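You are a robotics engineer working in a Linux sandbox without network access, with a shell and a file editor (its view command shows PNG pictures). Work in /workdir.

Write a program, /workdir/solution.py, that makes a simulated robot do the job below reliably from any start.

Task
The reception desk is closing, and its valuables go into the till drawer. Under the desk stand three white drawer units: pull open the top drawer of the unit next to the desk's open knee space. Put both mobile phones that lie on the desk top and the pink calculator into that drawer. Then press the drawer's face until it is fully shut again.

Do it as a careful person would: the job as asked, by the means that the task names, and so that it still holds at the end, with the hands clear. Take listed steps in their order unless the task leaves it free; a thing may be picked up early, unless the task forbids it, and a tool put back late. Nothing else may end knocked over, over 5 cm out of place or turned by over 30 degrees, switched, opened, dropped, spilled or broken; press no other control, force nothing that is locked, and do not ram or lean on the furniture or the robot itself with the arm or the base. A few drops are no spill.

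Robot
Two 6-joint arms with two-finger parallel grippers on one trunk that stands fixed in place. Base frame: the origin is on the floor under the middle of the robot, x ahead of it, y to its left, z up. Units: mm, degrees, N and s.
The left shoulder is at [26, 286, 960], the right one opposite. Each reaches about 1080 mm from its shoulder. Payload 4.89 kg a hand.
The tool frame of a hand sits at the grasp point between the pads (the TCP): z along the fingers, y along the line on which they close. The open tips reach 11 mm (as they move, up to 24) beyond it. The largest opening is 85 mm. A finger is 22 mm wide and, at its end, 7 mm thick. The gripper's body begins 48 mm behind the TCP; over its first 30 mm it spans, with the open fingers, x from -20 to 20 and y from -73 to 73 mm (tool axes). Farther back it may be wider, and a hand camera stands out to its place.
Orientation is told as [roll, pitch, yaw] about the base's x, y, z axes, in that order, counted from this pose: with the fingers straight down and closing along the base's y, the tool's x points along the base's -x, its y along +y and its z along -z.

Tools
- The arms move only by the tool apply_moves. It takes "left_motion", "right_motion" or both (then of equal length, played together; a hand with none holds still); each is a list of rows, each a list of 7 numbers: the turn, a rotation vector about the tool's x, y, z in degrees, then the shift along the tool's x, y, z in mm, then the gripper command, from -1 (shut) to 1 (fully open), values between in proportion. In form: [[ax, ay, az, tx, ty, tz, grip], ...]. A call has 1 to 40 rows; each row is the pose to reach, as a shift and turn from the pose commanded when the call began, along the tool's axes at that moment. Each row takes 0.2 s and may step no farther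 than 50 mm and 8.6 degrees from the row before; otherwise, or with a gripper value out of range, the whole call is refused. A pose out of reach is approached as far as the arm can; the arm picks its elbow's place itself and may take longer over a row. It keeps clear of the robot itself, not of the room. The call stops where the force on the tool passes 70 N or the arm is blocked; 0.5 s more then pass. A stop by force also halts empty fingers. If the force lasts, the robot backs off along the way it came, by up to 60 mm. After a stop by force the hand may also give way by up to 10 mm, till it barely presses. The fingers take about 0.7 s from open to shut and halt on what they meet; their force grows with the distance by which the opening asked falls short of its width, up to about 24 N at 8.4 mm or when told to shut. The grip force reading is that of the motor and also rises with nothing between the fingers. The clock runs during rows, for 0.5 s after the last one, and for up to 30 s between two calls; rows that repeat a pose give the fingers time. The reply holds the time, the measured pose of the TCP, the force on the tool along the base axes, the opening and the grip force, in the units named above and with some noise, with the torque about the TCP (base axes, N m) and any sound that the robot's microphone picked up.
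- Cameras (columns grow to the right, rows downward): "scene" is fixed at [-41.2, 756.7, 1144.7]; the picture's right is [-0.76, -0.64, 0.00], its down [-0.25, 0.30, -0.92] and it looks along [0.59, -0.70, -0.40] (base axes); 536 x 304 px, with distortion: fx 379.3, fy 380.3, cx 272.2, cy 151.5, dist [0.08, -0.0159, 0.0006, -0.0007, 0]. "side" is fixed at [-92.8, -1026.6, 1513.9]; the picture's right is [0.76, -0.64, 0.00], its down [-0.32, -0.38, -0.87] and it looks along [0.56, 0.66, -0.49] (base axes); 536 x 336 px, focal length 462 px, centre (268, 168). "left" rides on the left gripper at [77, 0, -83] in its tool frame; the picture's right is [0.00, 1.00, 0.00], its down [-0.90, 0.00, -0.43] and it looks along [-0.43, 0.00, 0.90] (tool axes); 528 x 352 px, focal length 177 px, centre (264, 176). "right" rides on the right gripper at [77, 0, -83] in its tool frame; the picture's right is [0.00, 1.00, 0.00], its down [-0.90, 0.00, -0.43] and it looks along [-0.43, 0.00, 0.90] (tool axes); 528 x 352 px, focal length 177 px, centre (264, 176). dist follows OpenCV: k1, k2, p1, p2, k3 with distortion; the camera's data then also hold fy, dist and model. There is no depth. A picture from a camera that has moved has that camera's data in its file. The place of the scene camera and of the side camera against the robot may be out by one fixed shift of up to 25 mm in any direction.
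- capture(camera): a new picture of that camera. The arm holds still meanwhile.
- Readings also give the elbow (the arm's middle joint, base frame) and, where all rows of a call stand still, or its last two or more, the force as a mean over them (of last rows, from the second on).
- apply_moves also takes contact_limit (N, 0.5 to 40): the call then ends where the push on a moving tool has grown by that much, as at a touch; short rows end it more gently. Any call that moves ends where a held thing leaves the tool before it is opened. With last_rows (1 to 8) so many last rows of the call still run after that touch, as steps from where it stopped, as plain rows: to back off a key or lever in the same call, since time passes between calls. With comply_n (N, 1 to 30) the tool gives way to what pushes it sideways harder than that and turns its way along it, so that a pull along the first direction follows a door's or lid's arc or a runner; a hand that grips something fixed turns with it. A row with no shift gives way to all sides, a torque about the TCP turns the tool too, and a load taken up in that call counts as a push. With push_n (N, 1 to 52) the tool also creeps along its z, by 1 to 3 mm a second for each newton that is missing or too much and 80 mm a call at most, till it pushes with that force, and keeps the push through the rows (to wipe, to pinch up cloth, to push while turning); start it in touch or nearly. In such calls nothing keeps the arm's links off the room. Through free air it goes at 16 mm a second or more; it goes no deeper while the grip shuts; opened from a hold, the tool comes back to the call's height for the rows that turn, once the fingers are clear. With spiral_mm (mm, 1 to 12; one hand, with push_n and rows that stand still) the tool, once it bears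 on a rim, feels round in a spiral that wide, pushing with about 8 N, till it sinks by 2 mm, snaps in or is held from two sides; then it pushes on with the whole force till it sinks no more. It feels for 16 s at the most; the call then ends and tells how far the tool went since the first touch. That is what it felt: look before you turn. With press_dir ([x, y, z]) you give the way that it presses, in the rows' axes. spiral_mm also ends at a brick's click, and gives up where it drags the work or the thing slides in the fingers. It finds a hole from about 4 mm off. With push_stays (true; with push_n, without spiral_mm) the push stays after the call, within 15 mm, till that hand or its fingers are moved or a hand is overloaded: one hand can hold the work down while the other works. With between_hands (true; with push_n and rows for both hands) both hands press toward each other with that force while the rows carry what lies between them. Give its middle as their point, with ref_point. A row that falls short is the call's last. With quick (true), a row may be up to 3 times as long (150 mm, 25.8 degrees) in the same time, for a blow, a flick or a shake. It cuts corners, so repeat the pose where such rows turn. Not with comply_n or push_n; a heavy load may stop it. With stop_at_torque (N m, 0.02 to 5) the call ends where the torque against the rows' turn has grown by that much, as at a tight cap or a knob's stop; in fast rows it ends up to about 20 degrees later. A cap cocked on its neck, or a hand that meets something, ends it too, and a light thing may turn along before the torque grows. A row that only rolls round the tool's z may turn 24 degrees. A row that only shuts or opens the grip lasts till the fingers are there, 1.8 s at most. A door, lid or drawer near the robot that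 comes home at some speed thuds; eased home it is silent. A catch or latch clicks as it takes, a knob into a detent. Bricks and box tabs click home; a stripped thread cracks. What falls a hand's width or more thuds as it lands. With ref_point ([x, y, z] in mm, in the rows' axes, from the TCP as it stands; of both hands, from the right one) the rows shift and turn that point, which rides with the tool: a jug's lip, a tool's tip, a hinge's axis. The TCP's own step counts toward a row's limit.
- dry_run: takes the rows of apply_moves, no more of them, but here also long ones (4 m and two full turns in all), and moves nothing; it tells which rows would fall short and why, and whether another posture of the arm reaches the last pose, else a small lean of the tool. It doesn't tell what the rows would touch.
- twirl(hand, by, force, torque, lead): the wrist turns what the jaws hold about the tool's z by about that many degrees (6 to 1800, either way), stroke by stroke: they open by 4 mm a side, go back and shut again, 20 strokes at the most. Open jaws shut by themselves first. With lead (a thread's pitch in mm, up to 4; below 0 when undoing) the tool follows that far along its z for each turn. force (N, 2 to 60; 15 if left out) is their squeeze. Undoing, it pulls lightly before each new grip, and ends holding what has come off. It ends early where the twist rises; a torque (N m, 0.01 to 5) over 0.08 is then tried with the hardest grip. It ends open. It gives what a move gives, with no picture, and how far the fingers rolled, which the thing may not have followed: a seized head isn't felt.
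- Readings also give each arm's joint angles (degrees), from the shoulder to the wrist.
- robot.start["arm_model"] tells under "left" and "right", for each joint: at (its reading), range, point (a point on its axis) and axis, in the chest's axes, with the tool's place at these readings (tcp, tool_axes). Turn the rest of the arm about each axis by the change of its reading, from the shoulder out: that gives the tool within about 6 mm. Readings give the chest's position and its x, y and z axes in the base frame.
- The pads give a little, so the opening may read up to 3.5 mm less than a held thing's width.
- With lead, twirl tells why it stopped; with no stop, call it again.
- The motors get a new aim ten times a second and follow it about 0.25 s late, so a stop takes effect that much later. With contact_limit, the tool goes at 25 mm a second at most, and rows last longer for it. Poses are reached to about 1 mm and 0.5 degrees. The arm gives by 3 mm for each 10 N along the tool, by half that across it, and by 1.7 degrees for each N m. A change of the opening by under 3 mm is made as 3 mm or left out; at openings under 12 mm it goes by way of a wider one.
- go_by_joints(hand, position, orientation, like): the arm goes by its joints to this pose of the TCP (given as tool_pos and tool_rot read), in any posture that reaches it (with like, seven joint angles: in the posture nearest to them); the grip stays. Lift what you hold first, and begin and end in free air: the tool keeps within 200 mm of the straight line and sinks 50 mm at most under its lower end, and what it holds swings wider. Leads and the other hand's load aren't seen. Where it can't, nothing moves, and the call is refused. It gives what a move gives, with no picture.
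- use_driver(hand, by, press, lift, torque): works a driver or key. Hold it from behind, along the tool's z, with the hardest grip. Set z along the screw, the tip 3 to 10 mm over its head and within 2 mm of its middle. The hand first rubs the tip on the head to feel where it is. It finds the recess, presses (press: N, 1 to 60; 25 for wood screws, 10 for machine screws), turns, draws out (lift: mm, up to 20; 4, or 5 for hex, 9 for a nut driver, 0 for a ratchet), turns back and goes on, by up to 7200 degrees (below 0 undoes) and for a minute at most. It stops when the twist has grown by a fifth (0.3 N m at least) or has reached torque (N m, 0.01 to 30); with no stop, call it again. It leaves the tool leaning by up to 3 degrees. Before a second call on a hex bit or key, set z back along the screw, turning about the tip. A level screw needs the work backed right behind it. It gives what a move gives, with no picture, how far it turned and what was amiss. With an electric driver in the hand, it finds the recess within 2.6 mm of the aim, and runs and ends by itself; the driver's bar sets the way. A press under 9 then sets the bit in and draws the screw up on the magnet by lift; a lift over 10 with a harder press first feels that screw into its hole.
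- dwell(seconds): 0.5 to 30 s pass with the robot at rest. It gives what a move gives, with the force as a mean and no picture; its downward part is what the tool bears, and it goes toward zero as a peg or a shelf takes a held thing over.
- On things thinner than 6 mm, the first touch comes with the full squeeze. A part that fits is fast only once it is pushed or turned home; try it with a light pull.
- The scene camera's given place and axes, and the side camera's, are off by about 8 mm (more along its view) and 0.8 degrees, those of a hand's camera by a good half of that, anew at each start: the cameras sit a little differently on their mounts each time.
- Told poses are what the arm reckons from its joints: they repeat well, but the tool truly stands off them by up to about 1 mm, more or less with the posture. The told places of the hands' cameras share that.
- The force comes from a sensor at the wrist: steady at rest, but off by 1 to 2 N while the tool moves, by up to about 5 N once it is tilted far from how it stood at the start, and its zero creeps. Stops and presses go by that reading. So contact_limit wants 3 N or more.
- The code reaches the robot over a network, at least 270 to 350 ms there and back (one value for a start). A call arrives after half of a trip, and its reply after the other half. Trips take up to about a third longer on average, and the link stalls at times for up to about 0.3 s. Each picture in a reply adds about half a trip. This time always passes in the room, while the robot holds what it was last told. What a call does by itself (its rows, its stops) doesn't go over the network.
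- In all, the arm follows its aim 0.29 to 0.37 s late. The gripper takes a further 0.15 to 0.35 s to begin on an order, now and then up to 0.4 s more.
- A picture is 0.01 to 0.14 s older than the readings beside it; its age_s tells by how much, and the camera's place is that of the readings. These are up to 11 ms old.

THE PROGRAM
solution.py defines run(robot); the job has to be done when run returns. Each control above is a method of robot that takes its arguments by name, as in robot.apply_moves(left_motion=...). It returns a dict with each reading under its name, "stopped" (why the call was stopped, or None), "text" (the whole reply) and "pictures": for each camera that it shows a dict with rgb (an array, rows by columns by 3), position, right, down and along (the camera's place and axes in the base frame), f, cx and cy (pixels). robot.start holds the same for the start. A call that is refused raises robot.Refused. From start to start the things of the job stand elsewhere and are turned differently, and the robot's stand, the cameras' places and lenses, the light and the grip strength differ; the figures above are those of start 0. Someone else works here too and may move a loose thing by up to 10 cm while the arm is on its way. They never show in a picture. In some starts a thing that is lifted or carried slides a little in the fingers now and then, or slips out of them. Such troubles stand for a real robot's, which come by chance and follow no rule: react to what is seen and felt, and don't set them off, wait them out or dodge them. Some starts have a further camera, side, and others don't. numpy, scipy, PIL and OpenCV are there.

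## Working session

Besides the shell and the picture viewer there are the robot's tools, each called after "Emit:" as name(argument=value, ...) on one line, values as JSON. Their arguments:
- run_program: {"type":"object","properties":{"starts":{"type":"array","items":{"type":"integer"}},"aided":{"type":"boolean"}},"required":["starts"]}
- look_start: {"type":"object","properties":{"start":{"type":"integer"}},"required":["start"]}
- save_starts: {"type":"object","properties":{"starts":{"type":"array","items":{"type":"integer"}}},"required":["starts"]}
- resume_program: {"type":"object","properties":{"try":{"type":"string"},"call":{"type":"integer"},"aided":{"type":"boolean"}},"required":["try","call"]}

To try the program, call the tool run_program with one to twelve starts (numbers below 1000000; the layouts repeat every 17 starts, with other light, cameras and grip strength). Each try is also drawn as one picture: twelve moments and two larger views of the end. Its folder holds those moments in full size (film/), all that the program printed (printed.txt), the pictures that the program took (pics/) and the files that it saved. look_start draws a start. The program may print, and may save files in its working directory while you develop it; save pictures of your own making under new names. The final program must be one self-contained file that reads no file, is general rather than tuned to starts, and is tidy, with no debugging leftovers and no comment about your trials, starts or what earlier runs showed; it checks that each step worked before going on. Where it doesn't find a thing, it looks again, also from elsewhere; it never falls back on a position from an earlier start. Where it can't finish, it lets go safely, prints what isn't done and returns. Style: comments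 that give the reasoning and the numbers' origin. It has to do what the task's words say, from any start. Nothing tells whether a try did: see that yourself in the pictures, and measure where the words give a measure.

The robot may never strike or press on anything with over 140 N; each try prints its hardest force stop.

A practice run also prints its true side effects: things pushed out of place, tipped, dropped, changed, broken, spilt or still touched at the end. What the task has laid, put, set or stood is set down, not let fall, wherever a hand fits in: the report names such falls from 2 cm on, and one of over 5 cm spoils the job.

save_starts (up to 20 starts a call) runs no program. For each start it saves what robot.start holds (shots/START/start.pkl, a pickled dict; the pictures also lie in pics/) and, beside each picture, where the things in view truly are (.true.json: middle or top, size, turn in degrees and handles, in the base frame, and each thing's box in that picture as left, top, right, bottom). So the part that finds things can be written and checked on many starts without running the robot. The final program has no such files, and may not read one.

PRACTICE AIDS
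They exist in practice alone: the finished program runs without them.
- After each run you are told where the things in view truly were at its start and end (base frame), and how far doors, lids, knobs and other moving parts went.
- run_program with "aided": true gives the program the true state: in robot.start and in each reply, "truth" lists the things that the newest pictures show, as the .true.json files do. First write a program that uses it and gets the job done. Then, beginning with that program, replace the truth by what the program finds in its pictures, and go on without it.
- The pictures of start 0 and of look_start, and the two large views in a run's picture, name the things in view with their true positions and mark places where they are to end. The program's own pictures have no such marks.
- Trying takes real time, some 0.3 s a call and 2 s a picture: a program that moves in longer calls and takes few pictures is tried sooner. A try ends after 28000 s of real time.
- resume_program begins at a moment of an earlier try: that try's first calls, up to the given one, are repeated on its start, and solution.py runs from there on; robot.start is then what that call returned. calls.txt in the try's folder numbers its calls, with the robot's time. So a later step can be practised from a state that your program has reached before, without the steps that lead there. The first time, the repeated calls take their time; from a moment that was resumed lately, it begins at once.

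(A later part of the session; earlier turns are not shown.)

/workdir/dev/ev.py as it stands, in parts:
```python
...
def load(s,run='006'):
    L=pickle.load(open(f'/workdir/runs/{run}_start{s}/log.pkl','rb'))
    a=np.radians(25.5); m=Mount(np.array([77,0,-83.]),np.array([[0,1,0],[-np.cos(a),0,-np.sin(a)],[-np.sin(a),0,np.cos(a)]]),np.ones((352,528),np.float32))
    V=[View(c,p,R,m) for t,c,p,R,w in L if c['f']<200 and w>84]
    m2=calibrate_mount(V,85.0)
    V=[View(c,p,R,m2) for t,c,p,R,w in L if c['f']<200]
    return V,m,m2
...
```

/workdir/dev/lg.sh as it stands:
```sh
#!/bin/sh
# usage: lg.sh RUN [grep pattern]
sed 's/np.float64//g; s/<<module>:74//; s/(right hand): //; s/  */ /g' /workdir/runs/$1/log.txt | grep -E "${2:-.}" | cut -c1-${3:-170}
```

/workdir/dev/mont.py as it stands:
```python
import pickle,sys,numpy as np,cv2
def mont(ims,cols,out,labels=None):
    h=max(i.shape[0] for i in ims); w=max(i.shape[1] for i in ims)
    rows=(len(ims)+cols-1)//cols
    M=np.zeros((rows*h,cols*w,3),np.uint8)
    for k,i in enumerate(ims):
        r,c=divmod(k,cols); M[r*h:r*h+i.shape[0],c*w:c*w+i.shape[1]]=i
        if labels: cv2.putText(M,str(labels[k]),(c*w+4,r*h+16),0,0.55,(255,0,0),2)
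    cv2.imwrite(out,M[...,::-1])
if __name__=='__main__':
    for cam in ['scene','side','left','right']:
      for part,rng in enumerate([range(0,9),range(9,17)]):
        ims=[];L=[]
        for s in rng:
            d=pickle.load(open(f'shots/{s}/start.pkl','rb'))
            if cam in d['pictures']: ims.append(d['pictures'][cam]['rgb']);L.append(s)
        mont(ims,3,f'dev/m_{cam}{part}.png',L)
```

```bash
cd /workdir && cat dev/p4_job.py
```

```text
# ======================================================================== moving

OPEN, SHUT = 85.0, 0.0
TOUCH = 4.5  # the force reading is off by up to 2 N while the tool moves


class Arm:
    """One arm: its last readings, its moves and its camera."""

    def __init__(self, robot, side):
        self.robot, self.side = robot, side
        self.opening = OPEN
        self.mount = None
        self.read(robot.start)

    def read(self, reply):
        self.position = np.array(reply[f"{self.side}_tool_pos"], float)
        self.axes = Rotation.from_euler("xyz", reply[f"{self.side}_tool_rot"],
                                        degrees=True).as_matrix() @ DOWN
        joints = reply[f"{self.side}_joint angles"]
        self.pose = pose_of(self.position, self.axes, joints[0] - joints[6])
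        self.width = reply[f"{self.side}_gripper_width"]

    def move(self, *waypoints, step=40.0, **options):
        """Go through the poses at step mm a row.  Returns why it was stopped, or None."""
        poses, last = [], self.pose
        for target in waypoints:
            change = target - last
            turn = np.linalg.norm(change[3:5]) + abs(change[5])
            count = int(np.ceil(max(np.linalg.norm(change[:3]) / step, turn / 7.0)))
            poses += [last + change * k / count for k in range(1, count + 1)]
            last = target
        poses.append(last)  # one row more lets the arm settle before it is read
        for first in range(0, len(poses), 40):
            # Rows count from the measured pose, so errors of one call don't carry into the next.
            part = np.array(poses[first:first + 40])
            turns = Rotation.from_matrix(self.axes.T @ tool_axes(part)).as_rotvec(degrees=True)
            stopped = self.send(np.c_[turns, (part[:, :3] - self.position) @ self.axes], options)
            if stopped:
                return stopped
        return None

    def go(self, *waypoints, **options):
        """A move that has to arrive."""
        stopped = self.move(*waypoints, **options)
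        if stopped or np.linalg.norm(self.position - waypoints[-1][:3]) > 15:
            raise Failure(f"the {self.side} arm did not arrive ({stopped or 'it fell short'})")

    def grip(self, opening, **options):
        self.opening = opening
        return self.send(np.zeros((2, 6)), options)

    def send(self, motion, options):
        rows = np.c_[motion, np.full(len(motion), 2 * self.opening / OPEN - 1)].tolist()
        reply = self.robot.apply_moves(**{f"{self.side}_motion": rows}, **options)
        self.read(reply)
        return reply["stopped"]

    def look(self):
        picture = self.robot.capture(camera=self.side)["pictures"][self.side]
        if self.mount is None:  # as told, until it is calibrated
            axes = np.array([picture["right"], picture["down"], picture["along"]], float)
            self.mount = Mount((picture["position"] - self.position) @ self.axes, axes @ self.axes,
                               np.ones(picture["rgb"].shape[:2], np.float32))
        return View(picture, self.position, self.axes, self.mount)


# ======================================================================== the job

# Places (x, y, lean) from which the hand camera sees all of the desk that the arm can reach,
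# and a second set for what glare or a finger hid in the first.
SURVEY = ((630, -100, 10), (630, -380, 10), (630, -660, 10),
          (790, -720, 6), (800, -450, 6), (770, -180, 8))
SECOND_SURVEY = ((700, -40, 14), (760, -300, 14), (760, -560, 14), (700, -780, 14),
                 (590, -520, 14), (590, -240, 14))

# Places (depth, left) in the open drawer for things that lie crosswise.  The gripper is 146 mm
# wide, so only two rows fit between the drawer's front and the desk's edge.
FRONT_ROW, BACK_ROW = -195.0, -98.0
PLACES = {PHONE: ((FRONT_ROW, 68), (BACK_ROW, -20), (FRONT_ROW, -68), (BACK_ROW, -68),
                  (BACK_ROW, 68), (FRONT_ROW, 0)),
          CALCULATOR: ((FRONT_ROW, -85), (BACK_ROW, -20), (BACK_ROW, -85), (FRONT_ROW, 85),
                       (BACK_ROW, 85), (FRONT_ROW, 0))}


class Job:
    """The task's steps, and what is known about the desk, the drawer and the things."""

    def __init__(self, robot):
        self.robot = robot
        self.arm = Arm(robot, "right")
        self.desk = self.planner = None
        self.lying = []    # things on the desk, as last seen
        self.stowed = []   # things seen in the drawer
        self.doubted = []  # places that looked right from afar but not from near
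        self.held = None   # the kind of thing in the hand
        self.opened = self.shut_again = False

    def do(self):
        self.make_room()
        self.survey()
        self.find_drawer()
        self.open_drawer()
        self.stow_things()
        self.shut_drawer()

    def missing(self):
        kinds = list(WANTED)
        for item in self.stowed:
            if item.kind in kinds:
                kinds.remove(item.kind)
        return kinds

    def at(self, depth, left, z, lean=0.0, spin=0.0):
        """A pose in the desk's axes, with the fingers leaning toward the desk."""
        return pose(self.desk.point(depth, left, z), lean * direction(self.desk.yaw)[:2],
                    self.desk.yaw + spin)

    def travel(self, goal):
        self.arm.go(*self.planner.way(self.arm.pose, goal))

    def rise(self, z):
        self.arm.go(at_height(self.arm.pose, max(z, self.arm.position[2])))

    # ---- Looking round

    def make_room(self):
        """The left hand starts above the drawer; it waits high up on its own side instead."""
        left = Arm(self.robot, "left")
        left.go(at_height(left.pose, 1100), pose((450, 700, 1100)))

    def pictures_from(self, places):
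        views = []
        for x, y, lean in places:
            self.arm.go(pose((x, y, SURVEY_HEIGHT), (lean, 0)))
            views.append(self.arm.look())
        return views

    def survey(self):
        """Calibrate the camera, then find the desk, what stands on it and the things."""
        self.rise(SURVEY_HEIGHT)
        views = []
        for places in (SURVEY, SECOND_SURVEY):
            views += self.pictures_from(places)
            mount = calibrate_mount(views, OPEN)
            if mount is None:
                continue
            for view in views:
                view.mount = mount
            self.desk = find_desk_edge(views)
            if self.desk:
                break
        else:
            raise Failure("the fingers or the desk's edge can't be made out in the pictures")
        self.arm.mount = mount
        self.planner = Planner(self.desk, find_posts(views, self.desk))
        self.note_things(views)

    def note_things(self, views):
        """Take the likeliest places on the desk for the things that are still wanted."""
        low, high = (self.desk.x, -1100.0), (self.desk.x + DESK_DEPTH, 400.0)
        self.lying = []
        for kind, least in ((PHONE, 0.4), (CALCULATOR, 0.12)):
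            found = [(score * 0.3 ** sum(item.distance(d) < 40 for d in self.doubted), item)
                     for score, item in search(views, kind, self.desk, DESK_TOP, low, high)
                     if score > least]
            found.sort(key=lambda entry: -entry[0])
            self.lying += [item for _, item in found[:self.missing().count(kind)]]

    def look_again(self, places):
        x, y, lean = places[0]
        self.travel(pose((x, y, SURVEY_HEIGHT), (lean, 0)))
        self.note_things(self.pictures_from(places))

    def spot(self, item, others, reach=130.0):
        """Where the thing lies now, from a new picture; None if it isn't near its old place."""
        view = self.arm.look()
        found = search([view], item.kind, self.desk, item.level, item.centre[:2] - reach,
                       item.centre[:2] + reach)
        found = [(score, guess) for score, guess in found
                 if score > 0.2 and all(other.beyond(guess.centre) > 0 for other in others)]
        found.sort(key=lambda entry: entry[1].distance(item) / 500 - entry[0])
        for _, guess in found:
            exact = fit_outline(view, guess)
            if exact:
                return exact
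        for score, guess in found:
            if score > 0.5:  # plainly there, but glare or the fingers hide too much of its edge
                return item if guess.lies_like(item, 6, 5) else guess
        return None

    # ---- The drawer

    def find_drawer(self):
        """Put the desk's origin in front of the wanted drawer, and feel how deep its face lies.

        The knee space is on the right, so the wanted unit is the last one on that side.
        """
        def look_from(left, depth):
            self.arm.go(self.at(depth, left, 750, lean=28))
            return self.arm.look()

        middle = self.desk.local([self.desk.x, 200.0, 0.0])[1]  # about where the left hand was
        self.travel(self.at(-170, middle - 220, 900, lean=20))
        views = [look_from(middle + aside, -170) for aside in (-220, 0, 170)]
        for depth in (-150, -130, -190):
            handles = find_handles(views, self.desk)
            left = handles[0][1] if handles else middle
            views.append(look_from(left, depth))
            facing = [h for h in find_handles(views[-1:], self.desk) if abs(h[1] - left) < 30]
            if handles and facing:
                break
        else:
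            raise Failure("the drawer's handle was not found")
        self.move_origin(facing[0][0] - BAR_DEPTH, facing[0][1])
        self.arm.grip(SHUT)
        self.arm.go(at_height(self.pressing(-70), 700), self.pressing(-70), self.pressing(2))
        self.move_origin(self.feel_face(FACE_DEPTH + 20, TOUCH) - FACE_DEPTH, 0)
        self.arm.go(self.pressing(-70))

    def move_origin(self, depth, left):
        self.desk = self.planner.desk = Desk(*self.desk.point(depth, left, 0)[:2], self.desk.yaw)

    def pressing(self, depth):
        """The pose whose shut fingertips touch the drawer's face at that depth, beside the handle.

        Far out the hand stands nearly upright, as the wrist would meet the robot's own shelf;
        farther in it leans more and more, to get under the desk's edge.
        """
        lean = np.interp(depth, (-170, -40), (6, 62))
        aim = self.at(depth, -125, 608, lean, 90)
        return touching(aim[:3], aim[3:5], aim[5], (0, -7.5))

    def tip_depth(self):
        return self.desk.local(self.arm.position + self.arm.axes @ [0, -7.5, SHUT_TIP])[0]

    def feel_face(self, deepest, force):
        """Press slowly until the force is reached; returns the depth of the fingertips."""
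        if not self.arm.move(self.pressing(deepest), step=2, contact_limit=force):
            raise Failure("the drawer's face is not where it was seen")
        return self.tip_depth()

    def open_drawer(self):
        """Pull it out by the handle as far as the wrist has room, then on by its front panel."""
        first_pull = 122.0  # leaves the upright gripper 20 mm to the desk's edge
        for _ in range(3):
            # The bar lies 4 mm down the pads, which keeps the upper finger off the face.
            grasp = self.at(BAR_DEPTH, 0, BAR_HEIGHT, 42, 90)
            back = -tool_axes(grasp)[:, 2]
            self.arm.grip(36)
            self.arm.go(shifted(grasp, 90 * back), shifted(grasp, 45 * back))
            self.arm.move(shifted(grasp, 4 * back), step=5, contact_limit=8)
            self.arm.grip(SHUT)
            if 6 < self.arm.width < 16:  # the bar is 11.5 mm thick
                break
            self.arm.grip(36)
            self.arm.go(shifted(grasp, 90 * back))
        else:
            raise Failure("the drawer's handle could not be gripped")
        out = -direction(self.desk.yaw)
        gripped = self.arm.pose
        self.opened = True
        self.arm.go(shifted(gripped, 25 * out), step=4)  # slowly off the catch
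        self.arm.go(shifted(gripped, first_pull * out), step=15)
        if self.arm.width < 6:
            raise Failure("the handle slipped out of the fingers")
        self.arm.grip(36)

        panel = FACE_DEPTH + FACE_THICKNESS / 2
        self.arm.go(shifted(self.arm.pose, 35 * back),
                    self.at(BAR_DEPTH - first_pull, 0, 690, 10, 90), step=25)
        self.arm.grip(51)
        self.arm.go(self.at(panel - first_pull, -60, 690, 0, 90),
                    self.at(panel - first_pull, -60, FACE_TOP + 30, 0, 90))
        # The tips end 25 mm down the panel, above the drawer box's own front wall.
        self.arm.go(at_height(self.arm.pose, FACE_TOP - 4), step=5, contact_limit=8)
        self.arm.grip(SHUT, comply_n=3)
        if abs(self.arm.width - FACE_THICKNESS) > 5:
            raise Failure("the drawer did not come out with the handle")
        rest = self.desk.local(self.arm.position)[0] - (panel - TRAVEL)
        self.arm.go(shifted(self.arm.pose, (rest - 10) * out), step=15)
        self.arm.move(shifted(self.arm.pose, 16 * out), step=2, contact_limit=6)  # to the end stop
        self.arm.grip(51)
        self.rise(DESK_TOP + HOVER)
        self.arm.grip(OPEN)

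    def shut_drawer(self):
        """Press the face home, no harder than needed, and feel that it is back in its place."""
        face = FACE_DEPTH - TRAVEL
        self.travel(self.at(-60, -150, DESK_TOP + HOVER, 0, 90))
        self.arm.grip(SHUT)
        self.arm.go(at_height(self.pressing(face - 18), 690), self.pressing(face - 18))
        self.arm.go(*[self.pressing(depth) for depth in (-170, -125, -80, -40, -15)], step=12)
        for force in (12, 26, 40):
            self.feel_face(FACE_DEPTH + 30, force)
            self.arm.go(self.pressing(self.tip_depth() - 15), step=5)
            if self.feel_face(FACE_DEPTH + 30, TOUCH) > FACE_DEPTH - 1.2:
                self.shut_again = True
                break
        self.arm.go(self.pressing(-70), step=20)
        self.rise(DESK_TOP + HOVER)
        self.arm.grip(OPEN)

    # ---- The things

    def stow_things(self):
        """Take the nearest thing first, which clears the way for any that has to be slid."""
        surveys = [SECOND_SURVEY, SURVEY, SECOND_SURVEY, SURVEY]
        for _ in range(30):  # a go for each thing, and many to spare for slides and slips
            if not self.missing():
                return
            if not self.lying:
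                if not surveys:
                    return
                self.look_again(surveys.pop(0))
                continue
            self.lying.sort(key=lambda item: np.linalg.norm(item.centre - SHOULDER))
            item = self.fetch(self.lying.pop(0))
            if item:
                self.lying.insert(0, item)

    def fetch(self, item):
        """One go at a thing.  Returns it as last seen if it still lies on the desk."""
        spin = self.arm.pose[5]
        least = FAIR_ROOM
        if self.planner.grasp(item, self.lying, spin, least) is None:
            slide = self.planner.slide(item, self.lying)
            if slide:
                return self.slide(item, slide[0])
            least = LEAST_ROOM
        # Someone may move the thing at any time, so each stage down begins with a new look.
        for height, shift, turn in ((HOVER, 25, 15), (CLOSE, 8, 6), (GRASP, 8, 5)):
            grasp = self.planner.grasp(item, self.lying, self.arm.pose[5], least)
            if grasp is None:
                if height == HOVER:
                    print(f"The {item.kind.name} lies where the arm can neither take nor slide it.")
                    return None
                break
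            above = at_height(grasp, item.level + max(height, CLOSE))
            if height == HOVER:
                self.travel(above)
            else:
                self.arm.go(above, step=20)
            if height == GRASP and self.arm.move(grasp, step=4, contact_limit=TOUCH):
                break
            seen = self.spot(item, self.lying)
            if seen is None:
                return self.recover(item)
            item, unmoved = seen, seen.lies_like(item, shift, turn)
            if not unmoved:
                break
            least = LEAST_ROOM
        else:
            self.arm.grip(SHUT)
            if abs(self.arm.width - item.kind.width) < 4:
                self.held = item.kind
                return self.carry(item)
            self.arm.grip(OPEN)
        self.rise(DESK_TOP + HOVER)
        return item

    def recover(self, item):
        """Look for a thing from higher up, where more of the desk is seen."""
        self.rise(DESK_TOP + HOVER)
        seen = self.spot(item, self.lying, 180.0)
        higher = shifted(self.arm.pose, 110 * Z - 40 * direction(self.desk.yaw))
        if seen is None and self.planner.room(higher) > LEAST_ROOM:
            self.travel(higher)
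            seen = self.spot(item, self.lying, 220.0)
        if seen is None:
            self.doubted.append(item)
        return seen

    def slide(self, item, first):
        """Draw the thing to where it can be pinched; returns it as it then lies."""
        self.travel(shifted(first, 60 * Z))
        seen = self.spot(item, self.lying)
        if seen is None:
            return self.recover(item)
        slide = self.planner.slide(seen, self.lying)
        if slide is None or not seen.lies_like(item, 25, 15):
            return seen
        first, last = slide
        self.travel(shifted(first, 60 * Z))
        self.arm.grip(SHUT)
        self.arm.go(shifted(first, 15 * Z), step=20)
        # 5 mm below the thing's top is still above the desk: no touch means it has been moved.
        if self.arm.move(shifted(first, -5 * Z), step=3, contact_limit=TOUCH):
            # 7 N on rubber holds far better than the thing's 9 N on the smooth desk.
            self.arm.move(at_height(last, self.arm.position[2]), step=8, push_n=7,
                          press_dir=(-Z @ self.arm.axes).tolist())
            x, y, _ = seen.centre + self.arm.position - first[:3]
            seen = replace(seen, x=x, y=y)
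        self.arm.go(shifted(self.arm.pose, 60 * Z), step=20)
        self.arm.grip(OPEN)
        return self.spot(seen, self.lying) or self.recover(seen)

    def holding(self):
        return abs(self.arm.width - self.held.width) < 5

    def carry(self, item):
        """Bring the thing into the drawer.  Returns it if it slipped out onto the desk."""
        z = DESK_TOP + CARRY
        spin = 90 if self.arm.pose[5] > self.desk.yaw else -90
        lifted = at_height(self.arm.pose, z)
        # It crosses the desk's edge above the drawer's opening, never above the floor.
        way = self.planner.way(lifted, self.at(45, -150, z, 0, spin), item.kind)
        stopped = (self.arm.move(lifted, step=10)
                   or self.arm.move(*way, self.at(-15, -80, z, 0, spin),
                                    self.at(BACK_ROW, 0, z, 0, spin),
                                    self.at(BACK_ROW, 0, DRAWER_FLOOR + CARRY + 5, 0, spin),
                                    step=25))
        if self.holding():
            if stopped:
                raise Failure(f"the hand met something with the {item.kind.name} ({stopped})")
            self.lay_down()
        else:
            self.held = None
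        self.arm.grip(OPEN)
        return self.check_where_it_lies(item.kind)

    def lay_down(self):
        """Set the held thing on a free place of the drawer's floor."""
        kind, spin = self.held, self.arm.pose[5] - self.desk.yaw
        # It may have slid in the fingers on the way.
        guess = Item(kind, *self.arm.position[:2], self.arm.pose[5], self.arm.position[2] - GRASP)
        seen = fit_outline(self.arm.look(), guess) or guess
        offset = (seen.centre - guess.centre) @ direction(guess.yaw) * direction(guess.yaw)

        def fault(place):
            there = replace(guess, x=place[0], y=place[1])
            along, across = np.mgrid[-1:1:9j, -1:1:5j].reshape(2, -1)
            needed = there.point(along * (kind.length / 2 + 5), across * 52)  # with open fingers
            return (sum((other.beyond(needed) < 0).sum() for other in self.stowed)
                    + 1000 * (self.planner.room(shifted(place, -offset)) < 0))

        place = min((self.at(depth, left, self.arm.position[2], 0, spin)
                     for depth, left in PLACES[kind]), key=fault)
        place = shifted(place, -offset)
        if not self.arm.move(place, step=15):
            self.arm.move(at_height(place, DRAWER_FLOOR + GRASP - 8), step=3, contact_limit=6)
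        self.held = None

    def check_where_it_lies(self, kind):
        """After the thing has left the hand: note it if it's in the drawer, else return it."""
        x, y, _ = self.arm.position
        depth = self.desk.local(self.arm.position)[0]
        item = Item(kind, x, y, self.arm.pose[5], DESK_TOP)
        if depth > -60 and self.arm.position[2] > DESK_TOP:
            seen = self.recover(item)
            if seen or depth > 100:
                return seen
            self.arm.go(self.at(BACK_ROW, -40, DESK_TOP + HOVER, 0, self.arm.pose[5]))
        for z in (DRAWER_FLOOR + HOVER + 20, DESK_TOP + HOVER):
            self.arm.go(at_height(self.arm.pose, z))
            middle = replace(item, x=self.arm.position[0], y=self.arm.position[1],
                             level=DRAWER_FLOOR)
            seen = self.spot(middle, self.stowed, 170.0)
            if seen:
                self.stowed.append(seen)
                break
        self.rise(DESK_TOP + HOVER)
        return None

    # ---- Giving up

    def let_go(self):
        """Set down what is held where the hand is, open the fingers and draw back."""
        if self.held and self.holding():
            self.arm.move(at_height(self.arm.pose, DRAWER_FLOOR), step=4, contact_limit=6)
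        self.held = None
        self.arm.grip(min(self.arm.width + 25, OPEN))
        self.arm.move(shifted(self.arm.pose, -70 * self.arm.axes[:, 2]), step=5, contact_limit=15)

    def report(self):
        undone = [f"a {kind.name} is not in the drawer" for kind in self.missing()]
        if not self.opened:
            undone.insert(0, "the drawer was not opened")
        elif not self.shut_again:
            undone.append("the drawer is not fully shut")
        print("Not done: " + "; ".join(undone) + "." if undone else
              "Both phones and the calculator are in the drawer, and it is shut.")


def run(robot):
    job = Job(robot)
    try:
        job.do()
    except (Failure, robot.Refused) as trouble:
        print(f"Stopped: {trouble}")
        job.let_go()
    job.report()
```

```bash
cd /workdir && cat runs/010_start0/printed.txt | head -20; dev/lg.sh 010_start0 . 200 | sed -n 1,140p | tail -100
```

```text
Not done: a phone is not in the drawer; a phone is not in the drawer; a calculator is not in the drawer.
t64.6 grip:694<open_drawer:896 n2 p[630. 230.5 571.9 42.1 -0.3 90. ] F[-3.3, -1.7, 0.5] T[0.31, 0.11, 0.28] w11.5 
t67.2 open_drawer:906 n8 p[607.3 230.5 571.9 42.2 -0.2 90. ] F[3.3, 0.3, 0.4] T[0.08, 0.07, -0.14] w11.5 
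t70.0 open_drawer:907 n8 p[507.8 230.5 572.1 42.2 -0. 90. ] F[2.9, 0.9, 0.5] T[0.23, 0.05, 0.1] w11.5 
t72.3 grip:694<open_drawer:910 n2 p[507.8 230.5 572.1 42.2 -0. 90. ] F[-0.5, -1.5, 0.5] T[0.16, -0.02, 0.17] w36.3 
t75.1 open_drawer:913 n8 p[511.1 230.4 690.7 9.8 -0.1 90.3] F[-0.2, -0.1, -0.1] T[0.02, -0.03, 0.01] w36.3 
t77.0 grip:694<open_drawer:915 n2 p[511.1 230.4 690.6 9.9 -0.2 90.3] F[-0.6, 0.0, -0.2] T[0.01, -0.09, 0.0] w51.1 
t78.9 open_drawer:916 n4 p[557.7 170.2 665.1 0.1 0.1 89.8] F[-0.6, 0.4, 0.0] T[-0.04, -0.09, -0.01] w51.1 
t81.6 open_drawer:919 n8 {'contact_limit': 8} p[557.9 170.6 630.7 0.1 -0. 89.8] F[-0.4, 0.3, 0.2] T[-0.03, -0.05, -0.01] w51.1 
t83.9 grip:694<open_drawer:920 n2 {'comply_n': 3} p[557.5 170.6 630.6 0. 0. 89.9] F[-1.5, 0.2, 0.8] T[-0.01, 0.26, 0.05] w18.1 
t87.8 open_drawer:924 n14 p[366.4 170.5 630.6 0.3 0.3 89.9] F[3.1, -1.2, 0.1] T[0.08, -0.15, 0.0] w18.1 
t90.5 open_drawer:925 n9 {'contact_limit': 6} p[353.8 170.6 630.5 0.3 0.2 89.9] F[2.0, 0.9, -0.6] T[0.07, -0.04, 0.06] w18.1 stopped in row 9 the force on the tool changed by as much as was asked; the
t92.6 grip:694<open_drawer:926 n2 p[353.8 170.6 630.5 0.3 0.2 90. ] F[0.0, 0.3, -0.1] T[-0.03, -0.01, -0.02] w50.7 
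t94.8 rise:766<open_drawer:927 n6 p[353.5 170.6 830.4 0.3 0.2 90. ] F[-0.3, 0.2, -0.4] T[-0.02, -0.04, -0.01] w50.7 
t96.9 grip:694<open_drawer:928 n2 p[353.5 170.6 830.2 0.3 0.2 90. ] F[-0.2, 0.3, -0.2] T[-0.03, -0.03, -0.01] w84.7 
t101.7 travel:763<fetch:984 n18 p[ 736.4 -382.9 830. -0.2 0.2 20. ] F[-0.3, 0.6, 0.0] T[-0.09, -0.04, -0.01] w84.7 
 PIC 10 [('mobi', 833.0, -226.0, 734.0, -52, 0), ('mobi', 737.0, -383.0, 734.0, 18, 0), ('calc', 1032.0, -368.0, 738.0, -72, 0)]
 search [(0.86, 737, -382, 20), (0.32, 824, -265, 15), (0.12, 848, -358, 10)]
 fit_outline phon(736.8,-383.2,17.7,L730) err al-0.3 ac-0.1 y-0.3
t104.4 fetch:986<stow_things:961 n4 p[ 737.2 -382.6 772. 0.1 -0.2 17.7] F[-0.2, 0.3, 0.2] T[-0.02, -0.04, 0.0] w84.7 
 PIC 11 [('mobi', 833.0, -226.0, 734.0, -52, 0), ('mobi', 737.0, -383.0, 734.0, 18, 0), ('calc', 1032.0, -368.0, 738.0, -72, 0)]
 search [(0.87, 736, -383, 20), (0.2, 847, -356, 10), (0.16, 793, -254, -15), (0.1, 811, -437, -55)]
 fit_outline phon(737.2,-382.6,17.8,L730) err al0.3 ac0.3 y-0.2
t106.6 fetch:986<stow_things:961 n2 p[ 737.2 -382.7 772.1 0.1 -0.2 17.7] F[-0.2, 0.5, 0.5] T[-0.05, -0.03, -0.01] w84.7 
t109.3 fetch:987<stow_things:961 n8 {'contact_limit': 4.5} p[ 737.1 -383. 746. 0.1 -0.2 17.7] F[-0.6, 0.5, 0.1] T[-0.08, -0.09, 0.0] w84.7 
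 PIC 12 [('mobi', 833.0, -226.0, 734.0, -52, 0), ('mobi', 737.0, -383.0, 734.0, 18, 0), ('calc', 1032.0, -368.0, 738.0, -72, 0)]
 search [(0.75, 707, -391, 15), (0.28, 815, -358, 20), (0.16, 758, -301, 80)]
 fit_outline phon(723.3,-387.4,17.7,L730) err al-14.4 ac-0.0 y-0.3
t112.0 rise:766<fetch:1002 n4 p[ 736.8 -383. 830.2 -0.2 0.2 17.6] F[-0.3, 0.0, -0.4] T[0.01, -0.05, -0.02] w84.7 
t113.7 travel:763<fetch:984 n2 p[ 723.9 -388. 829.9 -0.2 0.2 17.6] F[-0.3, 0.5, -0.1] T[-0.05, -0.03, -0.01] w84.7 
 PIC 13 [('mobi', 833.0, -226.0, 734.0, -52, 0), ('mobi', 737.0, -383.0, 734.0, 18, 0), ('calc', 1032.0, -368.0, 738.0, -72, 0)]
 search [(0.86, 735, -384, 20), (0.28, 852, -258, 40), (0.13, 846, -360, 5), (0.08, 828, -435, -45)]
 fit_outline phon(737.3,-382.8,17.6,L730) err al0.4 ac0.1 y-0.4
t116.4 fetch:986<stow_things:961 n4 p[ 737.6 -382.6 771.9 0.2 -0.3 18.2] F[-0.3, 0.3, 0.1] T[-0.04, -0.05, -0.01] w84.7 
 PIC 14 [('mobi', 833.0, -226.0, 734.0, -52, 0), ('mobi', 737.0, -383.0, 734.0, 18, 0), ('calc', 1032.0, -368.0, 738.0, -72, 0)]
 search [(0.87, 737, -382, 20), (0.19, 848, -355, 10), (0.16, 794, -253, -15), (0.1, 812, -436, -55)]
 fit_outline phon(736.6,-382.9,17.7,L730) err al-0.3 ac0.2 y-0.3
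t118.7 fetch:986<stow_things:961 n2 p[ 736.9 -382.6 772.2 -0.2 0.2 17.3] F[-0.1, -0.1, -0.2] T[0.02, 0.0, 0.0] w84.7 
t121.3 fetch:987<stow_things:961 n8 {'contact_limit': 4.5} p[ 736. -383.2 746.3 0.2 -0.2 17.8] F[0.1, 0.4, 0.3] T[-0.05, 0.01, 0.01] w84.7 
 PIC 15 [('mobi', 833.0, -226.0, 734.0, -52, 0), ('mobi', 737.0, -383.0, 734.0, 18, 0), ('calc', 1032.0, -368.0, 738.0, -72, 0)]
 search [(0.75, 706, -391, 15), (0.27, 814, -358, 20), (0.16, 754, -301, 80)]
 fit_outline phon(722.8,-387.5,17.6,L730) err al-14.9 ac0.0 y-0.4
t124.0 rise:766<fetch:1002 n4 p[ 736.4 -383.1 830. 0.2 -0.3 17.8] F[-0.1, 0.1, -0.5] T[0.0, -0.02, -0.03] w84.7 
t125.5 travel:763<fetch:984 n2 p[ 722.4 -387.8 829.7 0.2 0.5 17.8] F[-0.4, 0.1, -0.3] T[-0.02, -0.04, -0.01] w84.7 
 PIC 16 [('mobi', 833.0, -226.0, 734.0, -52, 0), ('mobi', 737.0, -383.0, 734.0, 18, 0), ('calc', 1032.0, -368.0, 738.0, -72, 0)]
 search [(0.85, 737, -381, 20), (0.31, 821, -264, 15), (0.11, 848, -357, 10), (0.08, 827, -435, -45)]
 fit_outline phon(737.4,-382.7,17.7,L730) err al0.4 ac0.2 y-0.3
t128.1 fetch:986<stow_things:961 n4 p[ 736.9 -382.7 771.9 0. -0.1 17.5] F[-0.4, 0.2, 0.4] T[-0.01, -0.07, -0.01] w84.7 
 PIC 17 [('mobi', 833.0, -226.0, 734.0, -52, 0), ('mobi', 737.0, -383.0, 734.0, 18, 0), ('calc', 1032.0, -368.0, 738.0, -72, 0)]
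 search [(0.86, 734, -382, 20), (0.21, 845, -358, 10), (0.14, 794, -253, -15), (0.08, 812, -439, -55)]
 fit_outline phon(736.7,-382.7,17.7,L730) err al-0.2 ac0.4 y-0.3
t130.3 fetch:986<stow_things:961 n2 p[ 736.9 -382.7 772. 0.1 -0.1 17.5] F[-0.3, 0.2, 0.3] T[-0.02, -0.04, -0.01] w84.7 
t133.0 fetch:987<stow_things:961 n8 {'contact_limit': 4.5} p[ 737.1 -383. 746.7 0.1 -0.1 18. ] F[-0.6, 0.2, 0.4] T[-0.02, -0.09, -0.01] w84.7 
 PIC 18 [('mobi', 833.0, -226.0, 734.0, -52, 0), ('mobi', 737.0, -383.0, 734.0, 18, 0), ('calc', 1032.0, -368.0, 738.0, -72, 0)]
 search [(0.74, 709, -391, 15), (0.27, 817, -358, 15), (0.14, 757, -298, 80)]
 fit_outline phon(725.5,-386.5,17.6,L730) err al-12.0 ac0.1 y-0.4
t135.7 rise:766<fetch:1002 n4 p[ 737.2 -383.1 829.4 -0.4 -0. 18. ] F[-0.1, 0.3, -0.1] T[-0.05, -0.03, -0.01] w84.7 
t137.2 travel:763<fetch:984 n2 p[ 725.7 -385.9 830.4 0.3 -0.1 17.5] F[-0.8, 0.0, -0.3] T[0.0, -0.11, -0.01] w84.7 
 PIC 19 [('mobi', 833.0, -226.0, 734.0, -52, 0), ('mobi', 737.0, -383.0, 734.0, 18, 0), ('calc', 1032.0, -368.0, 738.0, -72, 0)]
 search [(0.85, 734, -383, 20), (0.28, 821, -266, 15), (0.13, 845, -356, 10)]
 fit_outline phon(737.0,-382.9,17.7,L730) err al0.0 ac0.1 y-0.3
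t139.8 fetch:986<stow_things:961 n4 p[ 736.9 -383.2 772. -0.2 0.2 17.8] F[-0.4, -0.2, 0.1] T[0.01, -0.06, -0.01] w84.7 
 PIC 20 [('mobi', 833.0, -226.0, 734.0, -52, 0), ('mobi', 737.0, -383.0, 734.0, 18, 0), ('calc', 1032.0, -368.0, 738.0, -72, 0)]
 search [(0.87, 736, -382, 20), (0.2, 847, -355, 10), (0.11, 844, -253, -60), (0.1, 811, -436, -55)]
 fit_outline phon(737.0,-382.9,17.7,L730) err al0.0 ac0.1 y-0.3
t142.2 fetch:986<stow_things:961 n2 p[ 736.8 -383.1 772. 0.2 -0.3 17.8] F[-0.5, 0.0, 0.3] T[0.01, -0.06, 0.0] w84.7 
t144.8 fetch:987<stow_things:961 n8 {'contact_limit': 4.5} p[ 737.2 -383. 746. -0.1 0.1 17.5] F[-0.5, 0.2, 0.2] T[-0.01, -0.07, 0.0] w84.7 
 PIC 21 [('mobi', 833.0, -226.0, 734.0, -52, 0), ('mobi', 737.0, -383.0, 734.0, 18, 0), ('calc', 1032.0, -368.0, 738.0, -72, 0)]
 search [(0.75, 707, -391, 15), (0.28, 815, -358, 20), (0.16, 758, -301, 80)]
 fit_outline phon(723.1,-387.4,17.6,L730) err al-14.6 ac0.0 y-0.4
t147.5 rise:766<fetch:1002 n4 p[ 736.9 -382.9 830.5 -0.1 0.1 17.5] F[-0.3, 0.0, -0.4] T[0.0, -0.05, -0.03] w84.7 
t149.1 travel:763<fetch:984 n2 p[ 723.3 -387. 829.9 -0. 0.1 17.5] F[0.2, 0.3, 0.0] T[-0.03, 0.02, -0.02] w84.7 
 PIC 22 [('mobi', 833.0, -226.0, 734.0, -52, 0), ('mobi', 737.0, -383.0, 734.0, 18, 0), ('calc', 1032.0, -368.0, 738.0, -72, 0)]
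 search [(0.85, 735, -384, 20), (0.31, 822, -264, 15), (0.13, 846, -357, 10), (0.08, 825, -435, -45)]
 fit_outline phon(737.2,-382.8,17.7,L730) err al0.3 ac0.1 y-0.3
t151.8 fetch:986<stow_things:961 n4 p[ 737. -383.1 771.5 -0.1 0.1 17.5] F[-0.4, -0.1, 0.0] T[0.02, -0.07, -0.01] w84.7 
 PIC 23 [('mobi', 833.0, -226.0, 734.0, -52, 0), ('mobi', 737.0, -383.0, 734.0, 18, 0), ('calc', 1032.0, -368.0, 738.0, -72, 0)]
 search [(0.86, 737, -382, 20), (0.19, 848, -355, 10), (0.16, 794, -253, -15), (0.1, 812, -436, -55)]
 fit_outline phon(736.7,-382.9,17.7,L730) err al-0.2 ac0.2 y-0.3
t154.1 fetch:986<stow_things:961 n2 p[ 737.2 -383.2 772.7 -0. 0.1 18. ] F[-0.8, 0.3, -0.3] T[-0.04, -0.1, 0.0] w84.7 
t156.8 fetch:987<stow_things:961 n8 {'contact_limit': 4.5} p[ 736.4 -382.9 745.7 0.1 -0.2 17.7] F[-0.2, -0.3, 0.3] T[0.04, -0.04, -0.01] w84.7 
 PIC 24 [('mobi', 833.0, -226.0, 734.0, -52, 0), ('mobi', 737.0, -383.0, 734.0, 18, 0), ('calc', 1032.0, -368.0, 738.0, -72, 0)]
 search [(0.76, 706, -391, 15), (0.27, 814, -358, 15), (0.15, 754, -298, 80)]
 fit_outline phon(722.5,-387.6,17.7,L730) err al-15.3 ac0.0 y-0.3
t159.4 rise:766<fetch:1002 n4 p[ 736.9 -382.8 830.3 0.1 -0.2 17.7] F[-0.8, 0.0, -0.3] T[0.01, -0.12, -0.01] w84.7 
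t160.9 travel:763<fetch:984 n2 p[ 721.8 -387.4 830.1 0.1 -0.2 17.7] F[-0.1, 0.1, 0.1] T[-0.01, -0.01, -0.02] w84.7 
 PIC 25 [('mobi', 833.0, -226.0, 734.0, -52, 0), ('mobi', 737.0, -383.0, 734.0, 18, 0), ('calc', 1032.0, -368.0, 738.0, -72, 0)]
 search [(0.85, 734, -384, 20), (0.3, 821, -264, 15), (0.13, 845, -357, 10), (0.08, 824, -435, -45)]
 fit_outline phon(737.1,-382.9,17.7,L730) err al0.1 ac0.1 y-0.3
t163.7 fetch:986<stow_things:961 n5 p[ 737.2 -382.6 771.7 0.2 0.2 17.7] F[-0.5, 0.1, -0.1] T[-0.01, -0.08, -0.01] w84.7 
 PIC 26 [('mobi', 833.0, -226.0, 734.0, -52, 0), ('mobi', 737.0, -383.0, 734.0, 18, 0), ('calc', 1032.0, -368.0, 738.0, -72, 0)]
 search [(0.86, 737, -382, 20), (0.19, 848, -355, 10), (0.14, 794, -253, -15), (0.1, 812, -436, -55)]
 fit_outline phon(737.0,-382.9,17.7,L730) err al-0.0 ac0.1 y-0.3
t166.0 fetch:986<stow_things:961 n2 p[ 737.1 -382.6 771.7 0.2 0.2 17.7] F[-0.5, 0.3, 0.3] T[-0.03, -0.08, -0.01] w84.7 
t168.8 fetch:987<stow_things:961 n8 {'contact_limit': 4.5} p[ 736.7 -383.3 746.6 -0.3 -0.2 17.7] F[-0.3, 0.1, 0.1] T[-0.02, -0.05, -0.01] w84.7 
 PIC 27 [('mobi', 833.0, -226.0, 734.0, -52, 0), ('mobi', 737.0, -383.0, 734.0, 18, 0), ('calc', 1032.0, -368.0, 738.0, -72, 0)]
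 search [(0.75, 709, -388, 15), (0.27, 817, -355, 20), (0.16, 751, -301, 85)]
 fit_outline phon(726.7,-386.2,17.7,L730) err al-10.8 ac0.1 y-0.3
t171.5 rise:766<fetch:1002 n4 p[ 736.6 -383.5 830.2 -0.3 -0.2 17.7] F[-0.3, 0.3, -0.5] T[-0.05, -0.05, -0.02] w84.7 
t173.0 travel:763<fetch:984 n2 p[ 727.1 -385.9 830.2 0.2 0.2 17.7] F[-0.1, 0.3, -0.3] T[-0.03, -0.01, -0.01] w84.7 
 PIC 28 [('mobi', 833.0, -226.0, 734.0, -52, 0), ('mobi', 737.0, -383.0, 734.0, 18, 0), ('calc', 1032.0, -368.0, 738.0, -72, 0)]
```

```bash
cd /workdir && python3 dev/showlog.py 010_start0 10 11 12 15; cat dev/showlog.py; dev/lg.sh 010_start13 'fit_outline' 200 | tail -12;  dev/lg.sh 010_start14 'fit_outline' 200 | tail -12
```

```text
import pickle,sys
sys.path.insert(0,'/workdir/dev')
from mont import mont
L=pickle.load(open(sys.argv[1]+'/log.pkl','rb'))
idx=[int(a) for a in sys.argv[2:]] or range(len(L))
mont([L[i][1]['rgb'] for i in idx],3,'/workdir/dev/a.png',[f'{i} {L[i][0]}' for i in idx])
 fit_outline phon(936.3,-356.9,8.2,L730) err al-0.6 ac1.2 y-0.8
 fit_outline None
 fit_outline phon(935.7,-357.0,8.1,L730) err al-1.2 ac1.2 y-0.9
 fit_outline phon(935.1,-356.8,8.1,L730) err al-1.7 ac1.4 y-0.9
 fit_outline phon(936.5,-357.0,8.2,L730) err al-0.4 ac1.1 y-0.8
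 fit_outline None
 fit_outline None
 fit_outline phon(936.0,-357.2,8.1,L730) err al-0.9 ac0.9 y-0.9
 fit_outline phon(935.2,-356.5,8.2,L730) err al-1.6 ac1.7 y-0.8
 fit_outline phon(936.2,-357.1,8.2,L730) err al-0.7 ac1.0 y-0.8
 fit_outline None
 fit_outline phon(935.8,-356.9,8.2,L730) err al-1.0 ac1.3 y-0.8
 fit_outline None
 fit_outline None
 fit_outline phon(944.8,-470.1,-12.3,L730) err al-0.2 ac-0.1 y-0.3
 fit_outline phon(944.2,-470.1,-12.3,L730) err al-0.8 ac-0.3 y-0.3
 fit_outline phon(944.6,-470.0,-12.2,L730) err al-0.4 ac-0.1 y-0.2
 fit_outline None
 fit_outline None
 fit_outline phon(944.8,-470.2,-12.2,L730) err al-0.2 ac-0.3 y-0.2
 fit_outline phon(944.2,-469.9,-12.2,L730) err al-0.8 ac-0.1 y-0.2
 fit_outline phon(944.6,-469.9,-12.2,L730) err al-0.4 ac0.0 y-0.2
 fit_outline None
 fit_outline NoneTraceback (most recent call last):
  File "/workdir/dev/showlog.py", line 4, in <module>
    L=pickle.load(open(sys.argv[1]+'/log.pkl','rb'))
                  ~~~~^^^^^^^^^^^^^^^^^^^^^^^^^^^^^
FileNotFoundError: [Errno 2] No such file or directory: '010_start0/log.pkl'
```

View /workdir/dev/a.png

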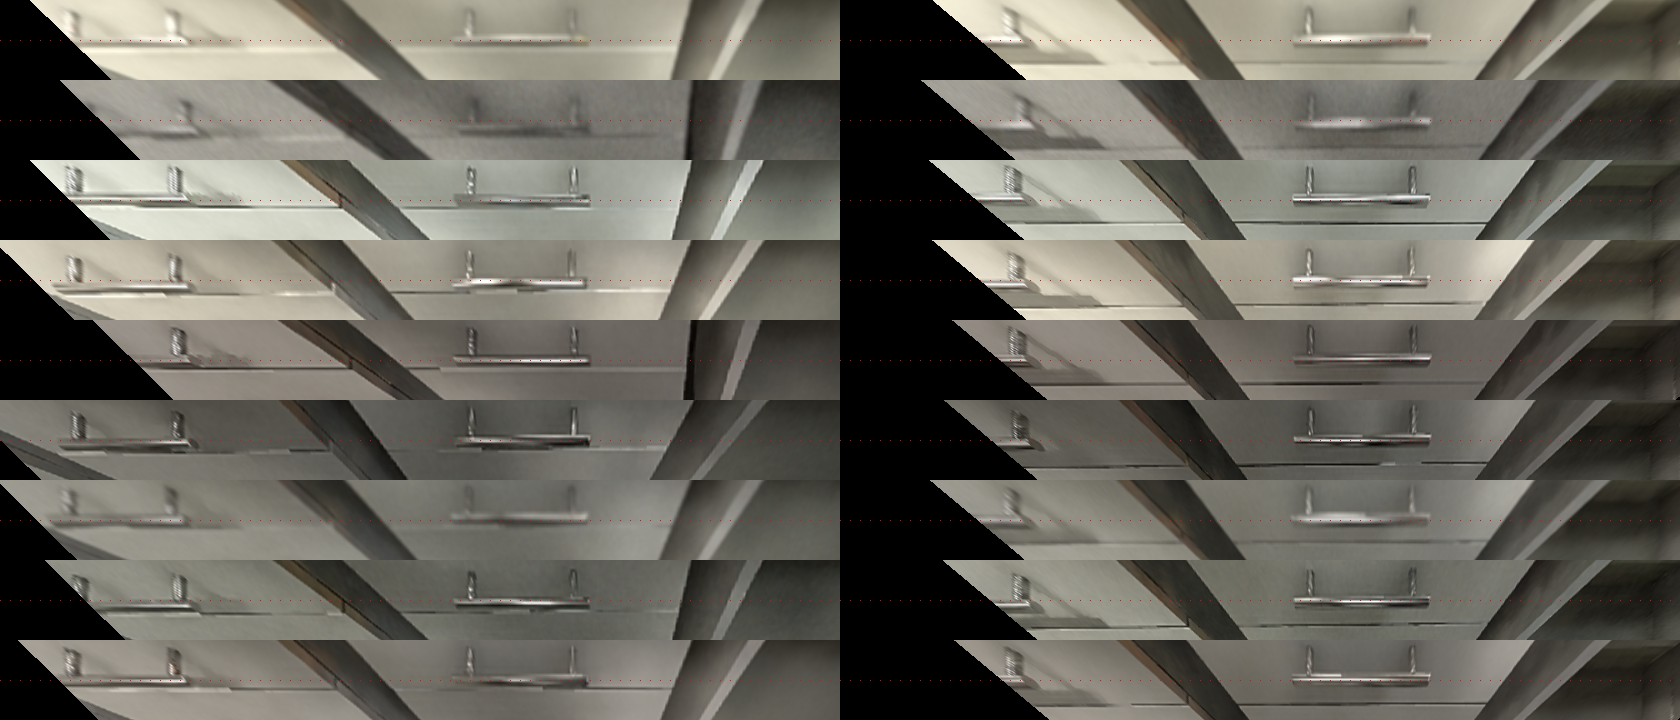

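```bash
cd /workdir && dev/lg.sh 010_start13 'PIC|search|fit_outline' 150 | tail -14;  dev/lg.sh 010_start14 'PIC|search|fit_outline' 150 | tail -14; cat > dev/showlog.py <<'E'
import pickle,sys
sys.path.insert(0,'/workdir/dev')
from mont import mont
# usage: showlog.py RUN idx.. [RUN idx..]
ims=[];lab=[]
for a in sys.argv[1:]:
    if 'start' in a:
        L=pickle.load(open('/workdir/runs/'+a+'/log.pkl','rb')); n=a
    else:
        i=int(a); ims.append(L[i][1]['rgb']); lab.append(f'{n} {i} {L[i][0][:20]}')
mont(ims,3,'/workdir/dev/a.png',lab)
E
python3 dev/showlog.py 010_start0 10 11 12 010_start13 -3 -2 -1 010_start14 -3 -2 -1
```

```text
 search [(0.85, 933, -356, 10), (0.12, 981, -422, -80), (0.11, 822, -377, 15), (0.1, 978, -272, 80)]
 fit_outline phon(936.0,-357.2,8.1,L730) err al-0.9 ac0.9 y-0.9
 PIC 72 [('mobi', 937.0, -358.0, 734.0, 9, 0), ('mobi', 457.0, 299.0, 542.0, -90, 0), ('calc', 458.0, 133.0, 545.0, -89, 0)]
 search [(0.86, 932, -357, 10), (0.17, 821, -378, 15), (0.13, 1043, -336, 10)]
 fit_outline phon(935.2,-356.5,8.2,L730) err al-1.6 ac1.7 y-0.8
 PIC 73 [('mobi', 937.0, -358.0, 734.0, 9, 0), ('mobi', 457.0, 299.0, 542.0, -90, 0), ('calc', 458.0, 133.0, 545.0, -89, 0)]
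 search [(0.73, 935, -356, 10), (0.22, 824, -377, 10)]
 fit_outline phon(936.2,-357.1,8.2,L730) err al-0.7 ac1.0 y-0.8
 PIC 74 [('mobi', 937.0, -358.0, 734.0, 9, 0), ('mobi', 457.0, 299.0, 542.0, -90, 0), ('calc', 458.0, 133.0, 545.0, -89, 0)]
 search [(0.66, 885, -363, 5), (0.2, 999, -351, 5)]
 fit_outline None
 PIC 75 [('mobi', 937.0, -358.0, 734.0, 9, 0), ('mobi', 457.0, 299.0, 542.0, -90, 0), ('calc', 458.0, 133.0, 545.0, -89, 0)]
 search [(0.86, 933, -357, 10), (0.12, 987, -423, -75), (0.1, 981, -273, 80), (0.1, 822, -378, 15)]
 fit_outline phon(935.8,-356.9,8.2,L730) err al-1.0 ac1.3 y-0.8
 fit_outline None
 PIC 73 [('mobi', 945.0, -470.0, 734.0, -12, 0), ('mobi', 408.0, 199.0, 542.0, 89, 0), ('calc', 407.0, 43.0, 545.0, 89, 0)]
 search [(0.88, 944, -470, -10), (0.14, 833, -449, -10), (0.13, 977, -551, -90), (0.11, 1004, -404, 70)]
 fit_outline phon(944.8,-470.2,-12.2,L730) err al-0.2 ac-0.3 y-0.2
 PIC 74 [('mobi', 945.0, -470.0, 734.0, -12, 0), ('mobi', 408.0, 199.0, 542.0, 89, 0), ('calc', 407.0, 43.0, 545.0, 89, 0)]
 search [(0.88, 944, -470, -10), (0.24, 833, -449, -10), (0.13, 1055, -491, -10)]
 fit_outline phon(944.2,-469.9,-12.2,L730) err al-0.8 ac-0.1 y-0.2
 PIC 75 [('mobi', 945.0, -470.0, 734.0, -12, 0), ('mobi', 408.0, 199.0, 542.0, 89, 0), ('calc', 407.0, 43.0, 545.0, 89, 0)]
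 search [(0.8, 944, -469, -10), (0.23, 833, -448, -10), (0.15, 986, -553, -75), (0.1, 1055, -490, -10)]
 fit_outline phon(944.6,-469.9,-12.2,L730) err al-0.4 ac0.0 y-0.2
 PIC 76 [('mobi', 945.0, -470.0, 734.0, -12, 0), ('mobi', 408.0, 199.0, 542.0, 89, 0), ('calc', 407.0, 43.0, 545.0, 89, 0)]
 search [(0.73, 899, -460, -10), (0.23, 1010, -481, -10), (0.09, 956, -547, -75)]
 fit_outline None
 fit_outline None
```

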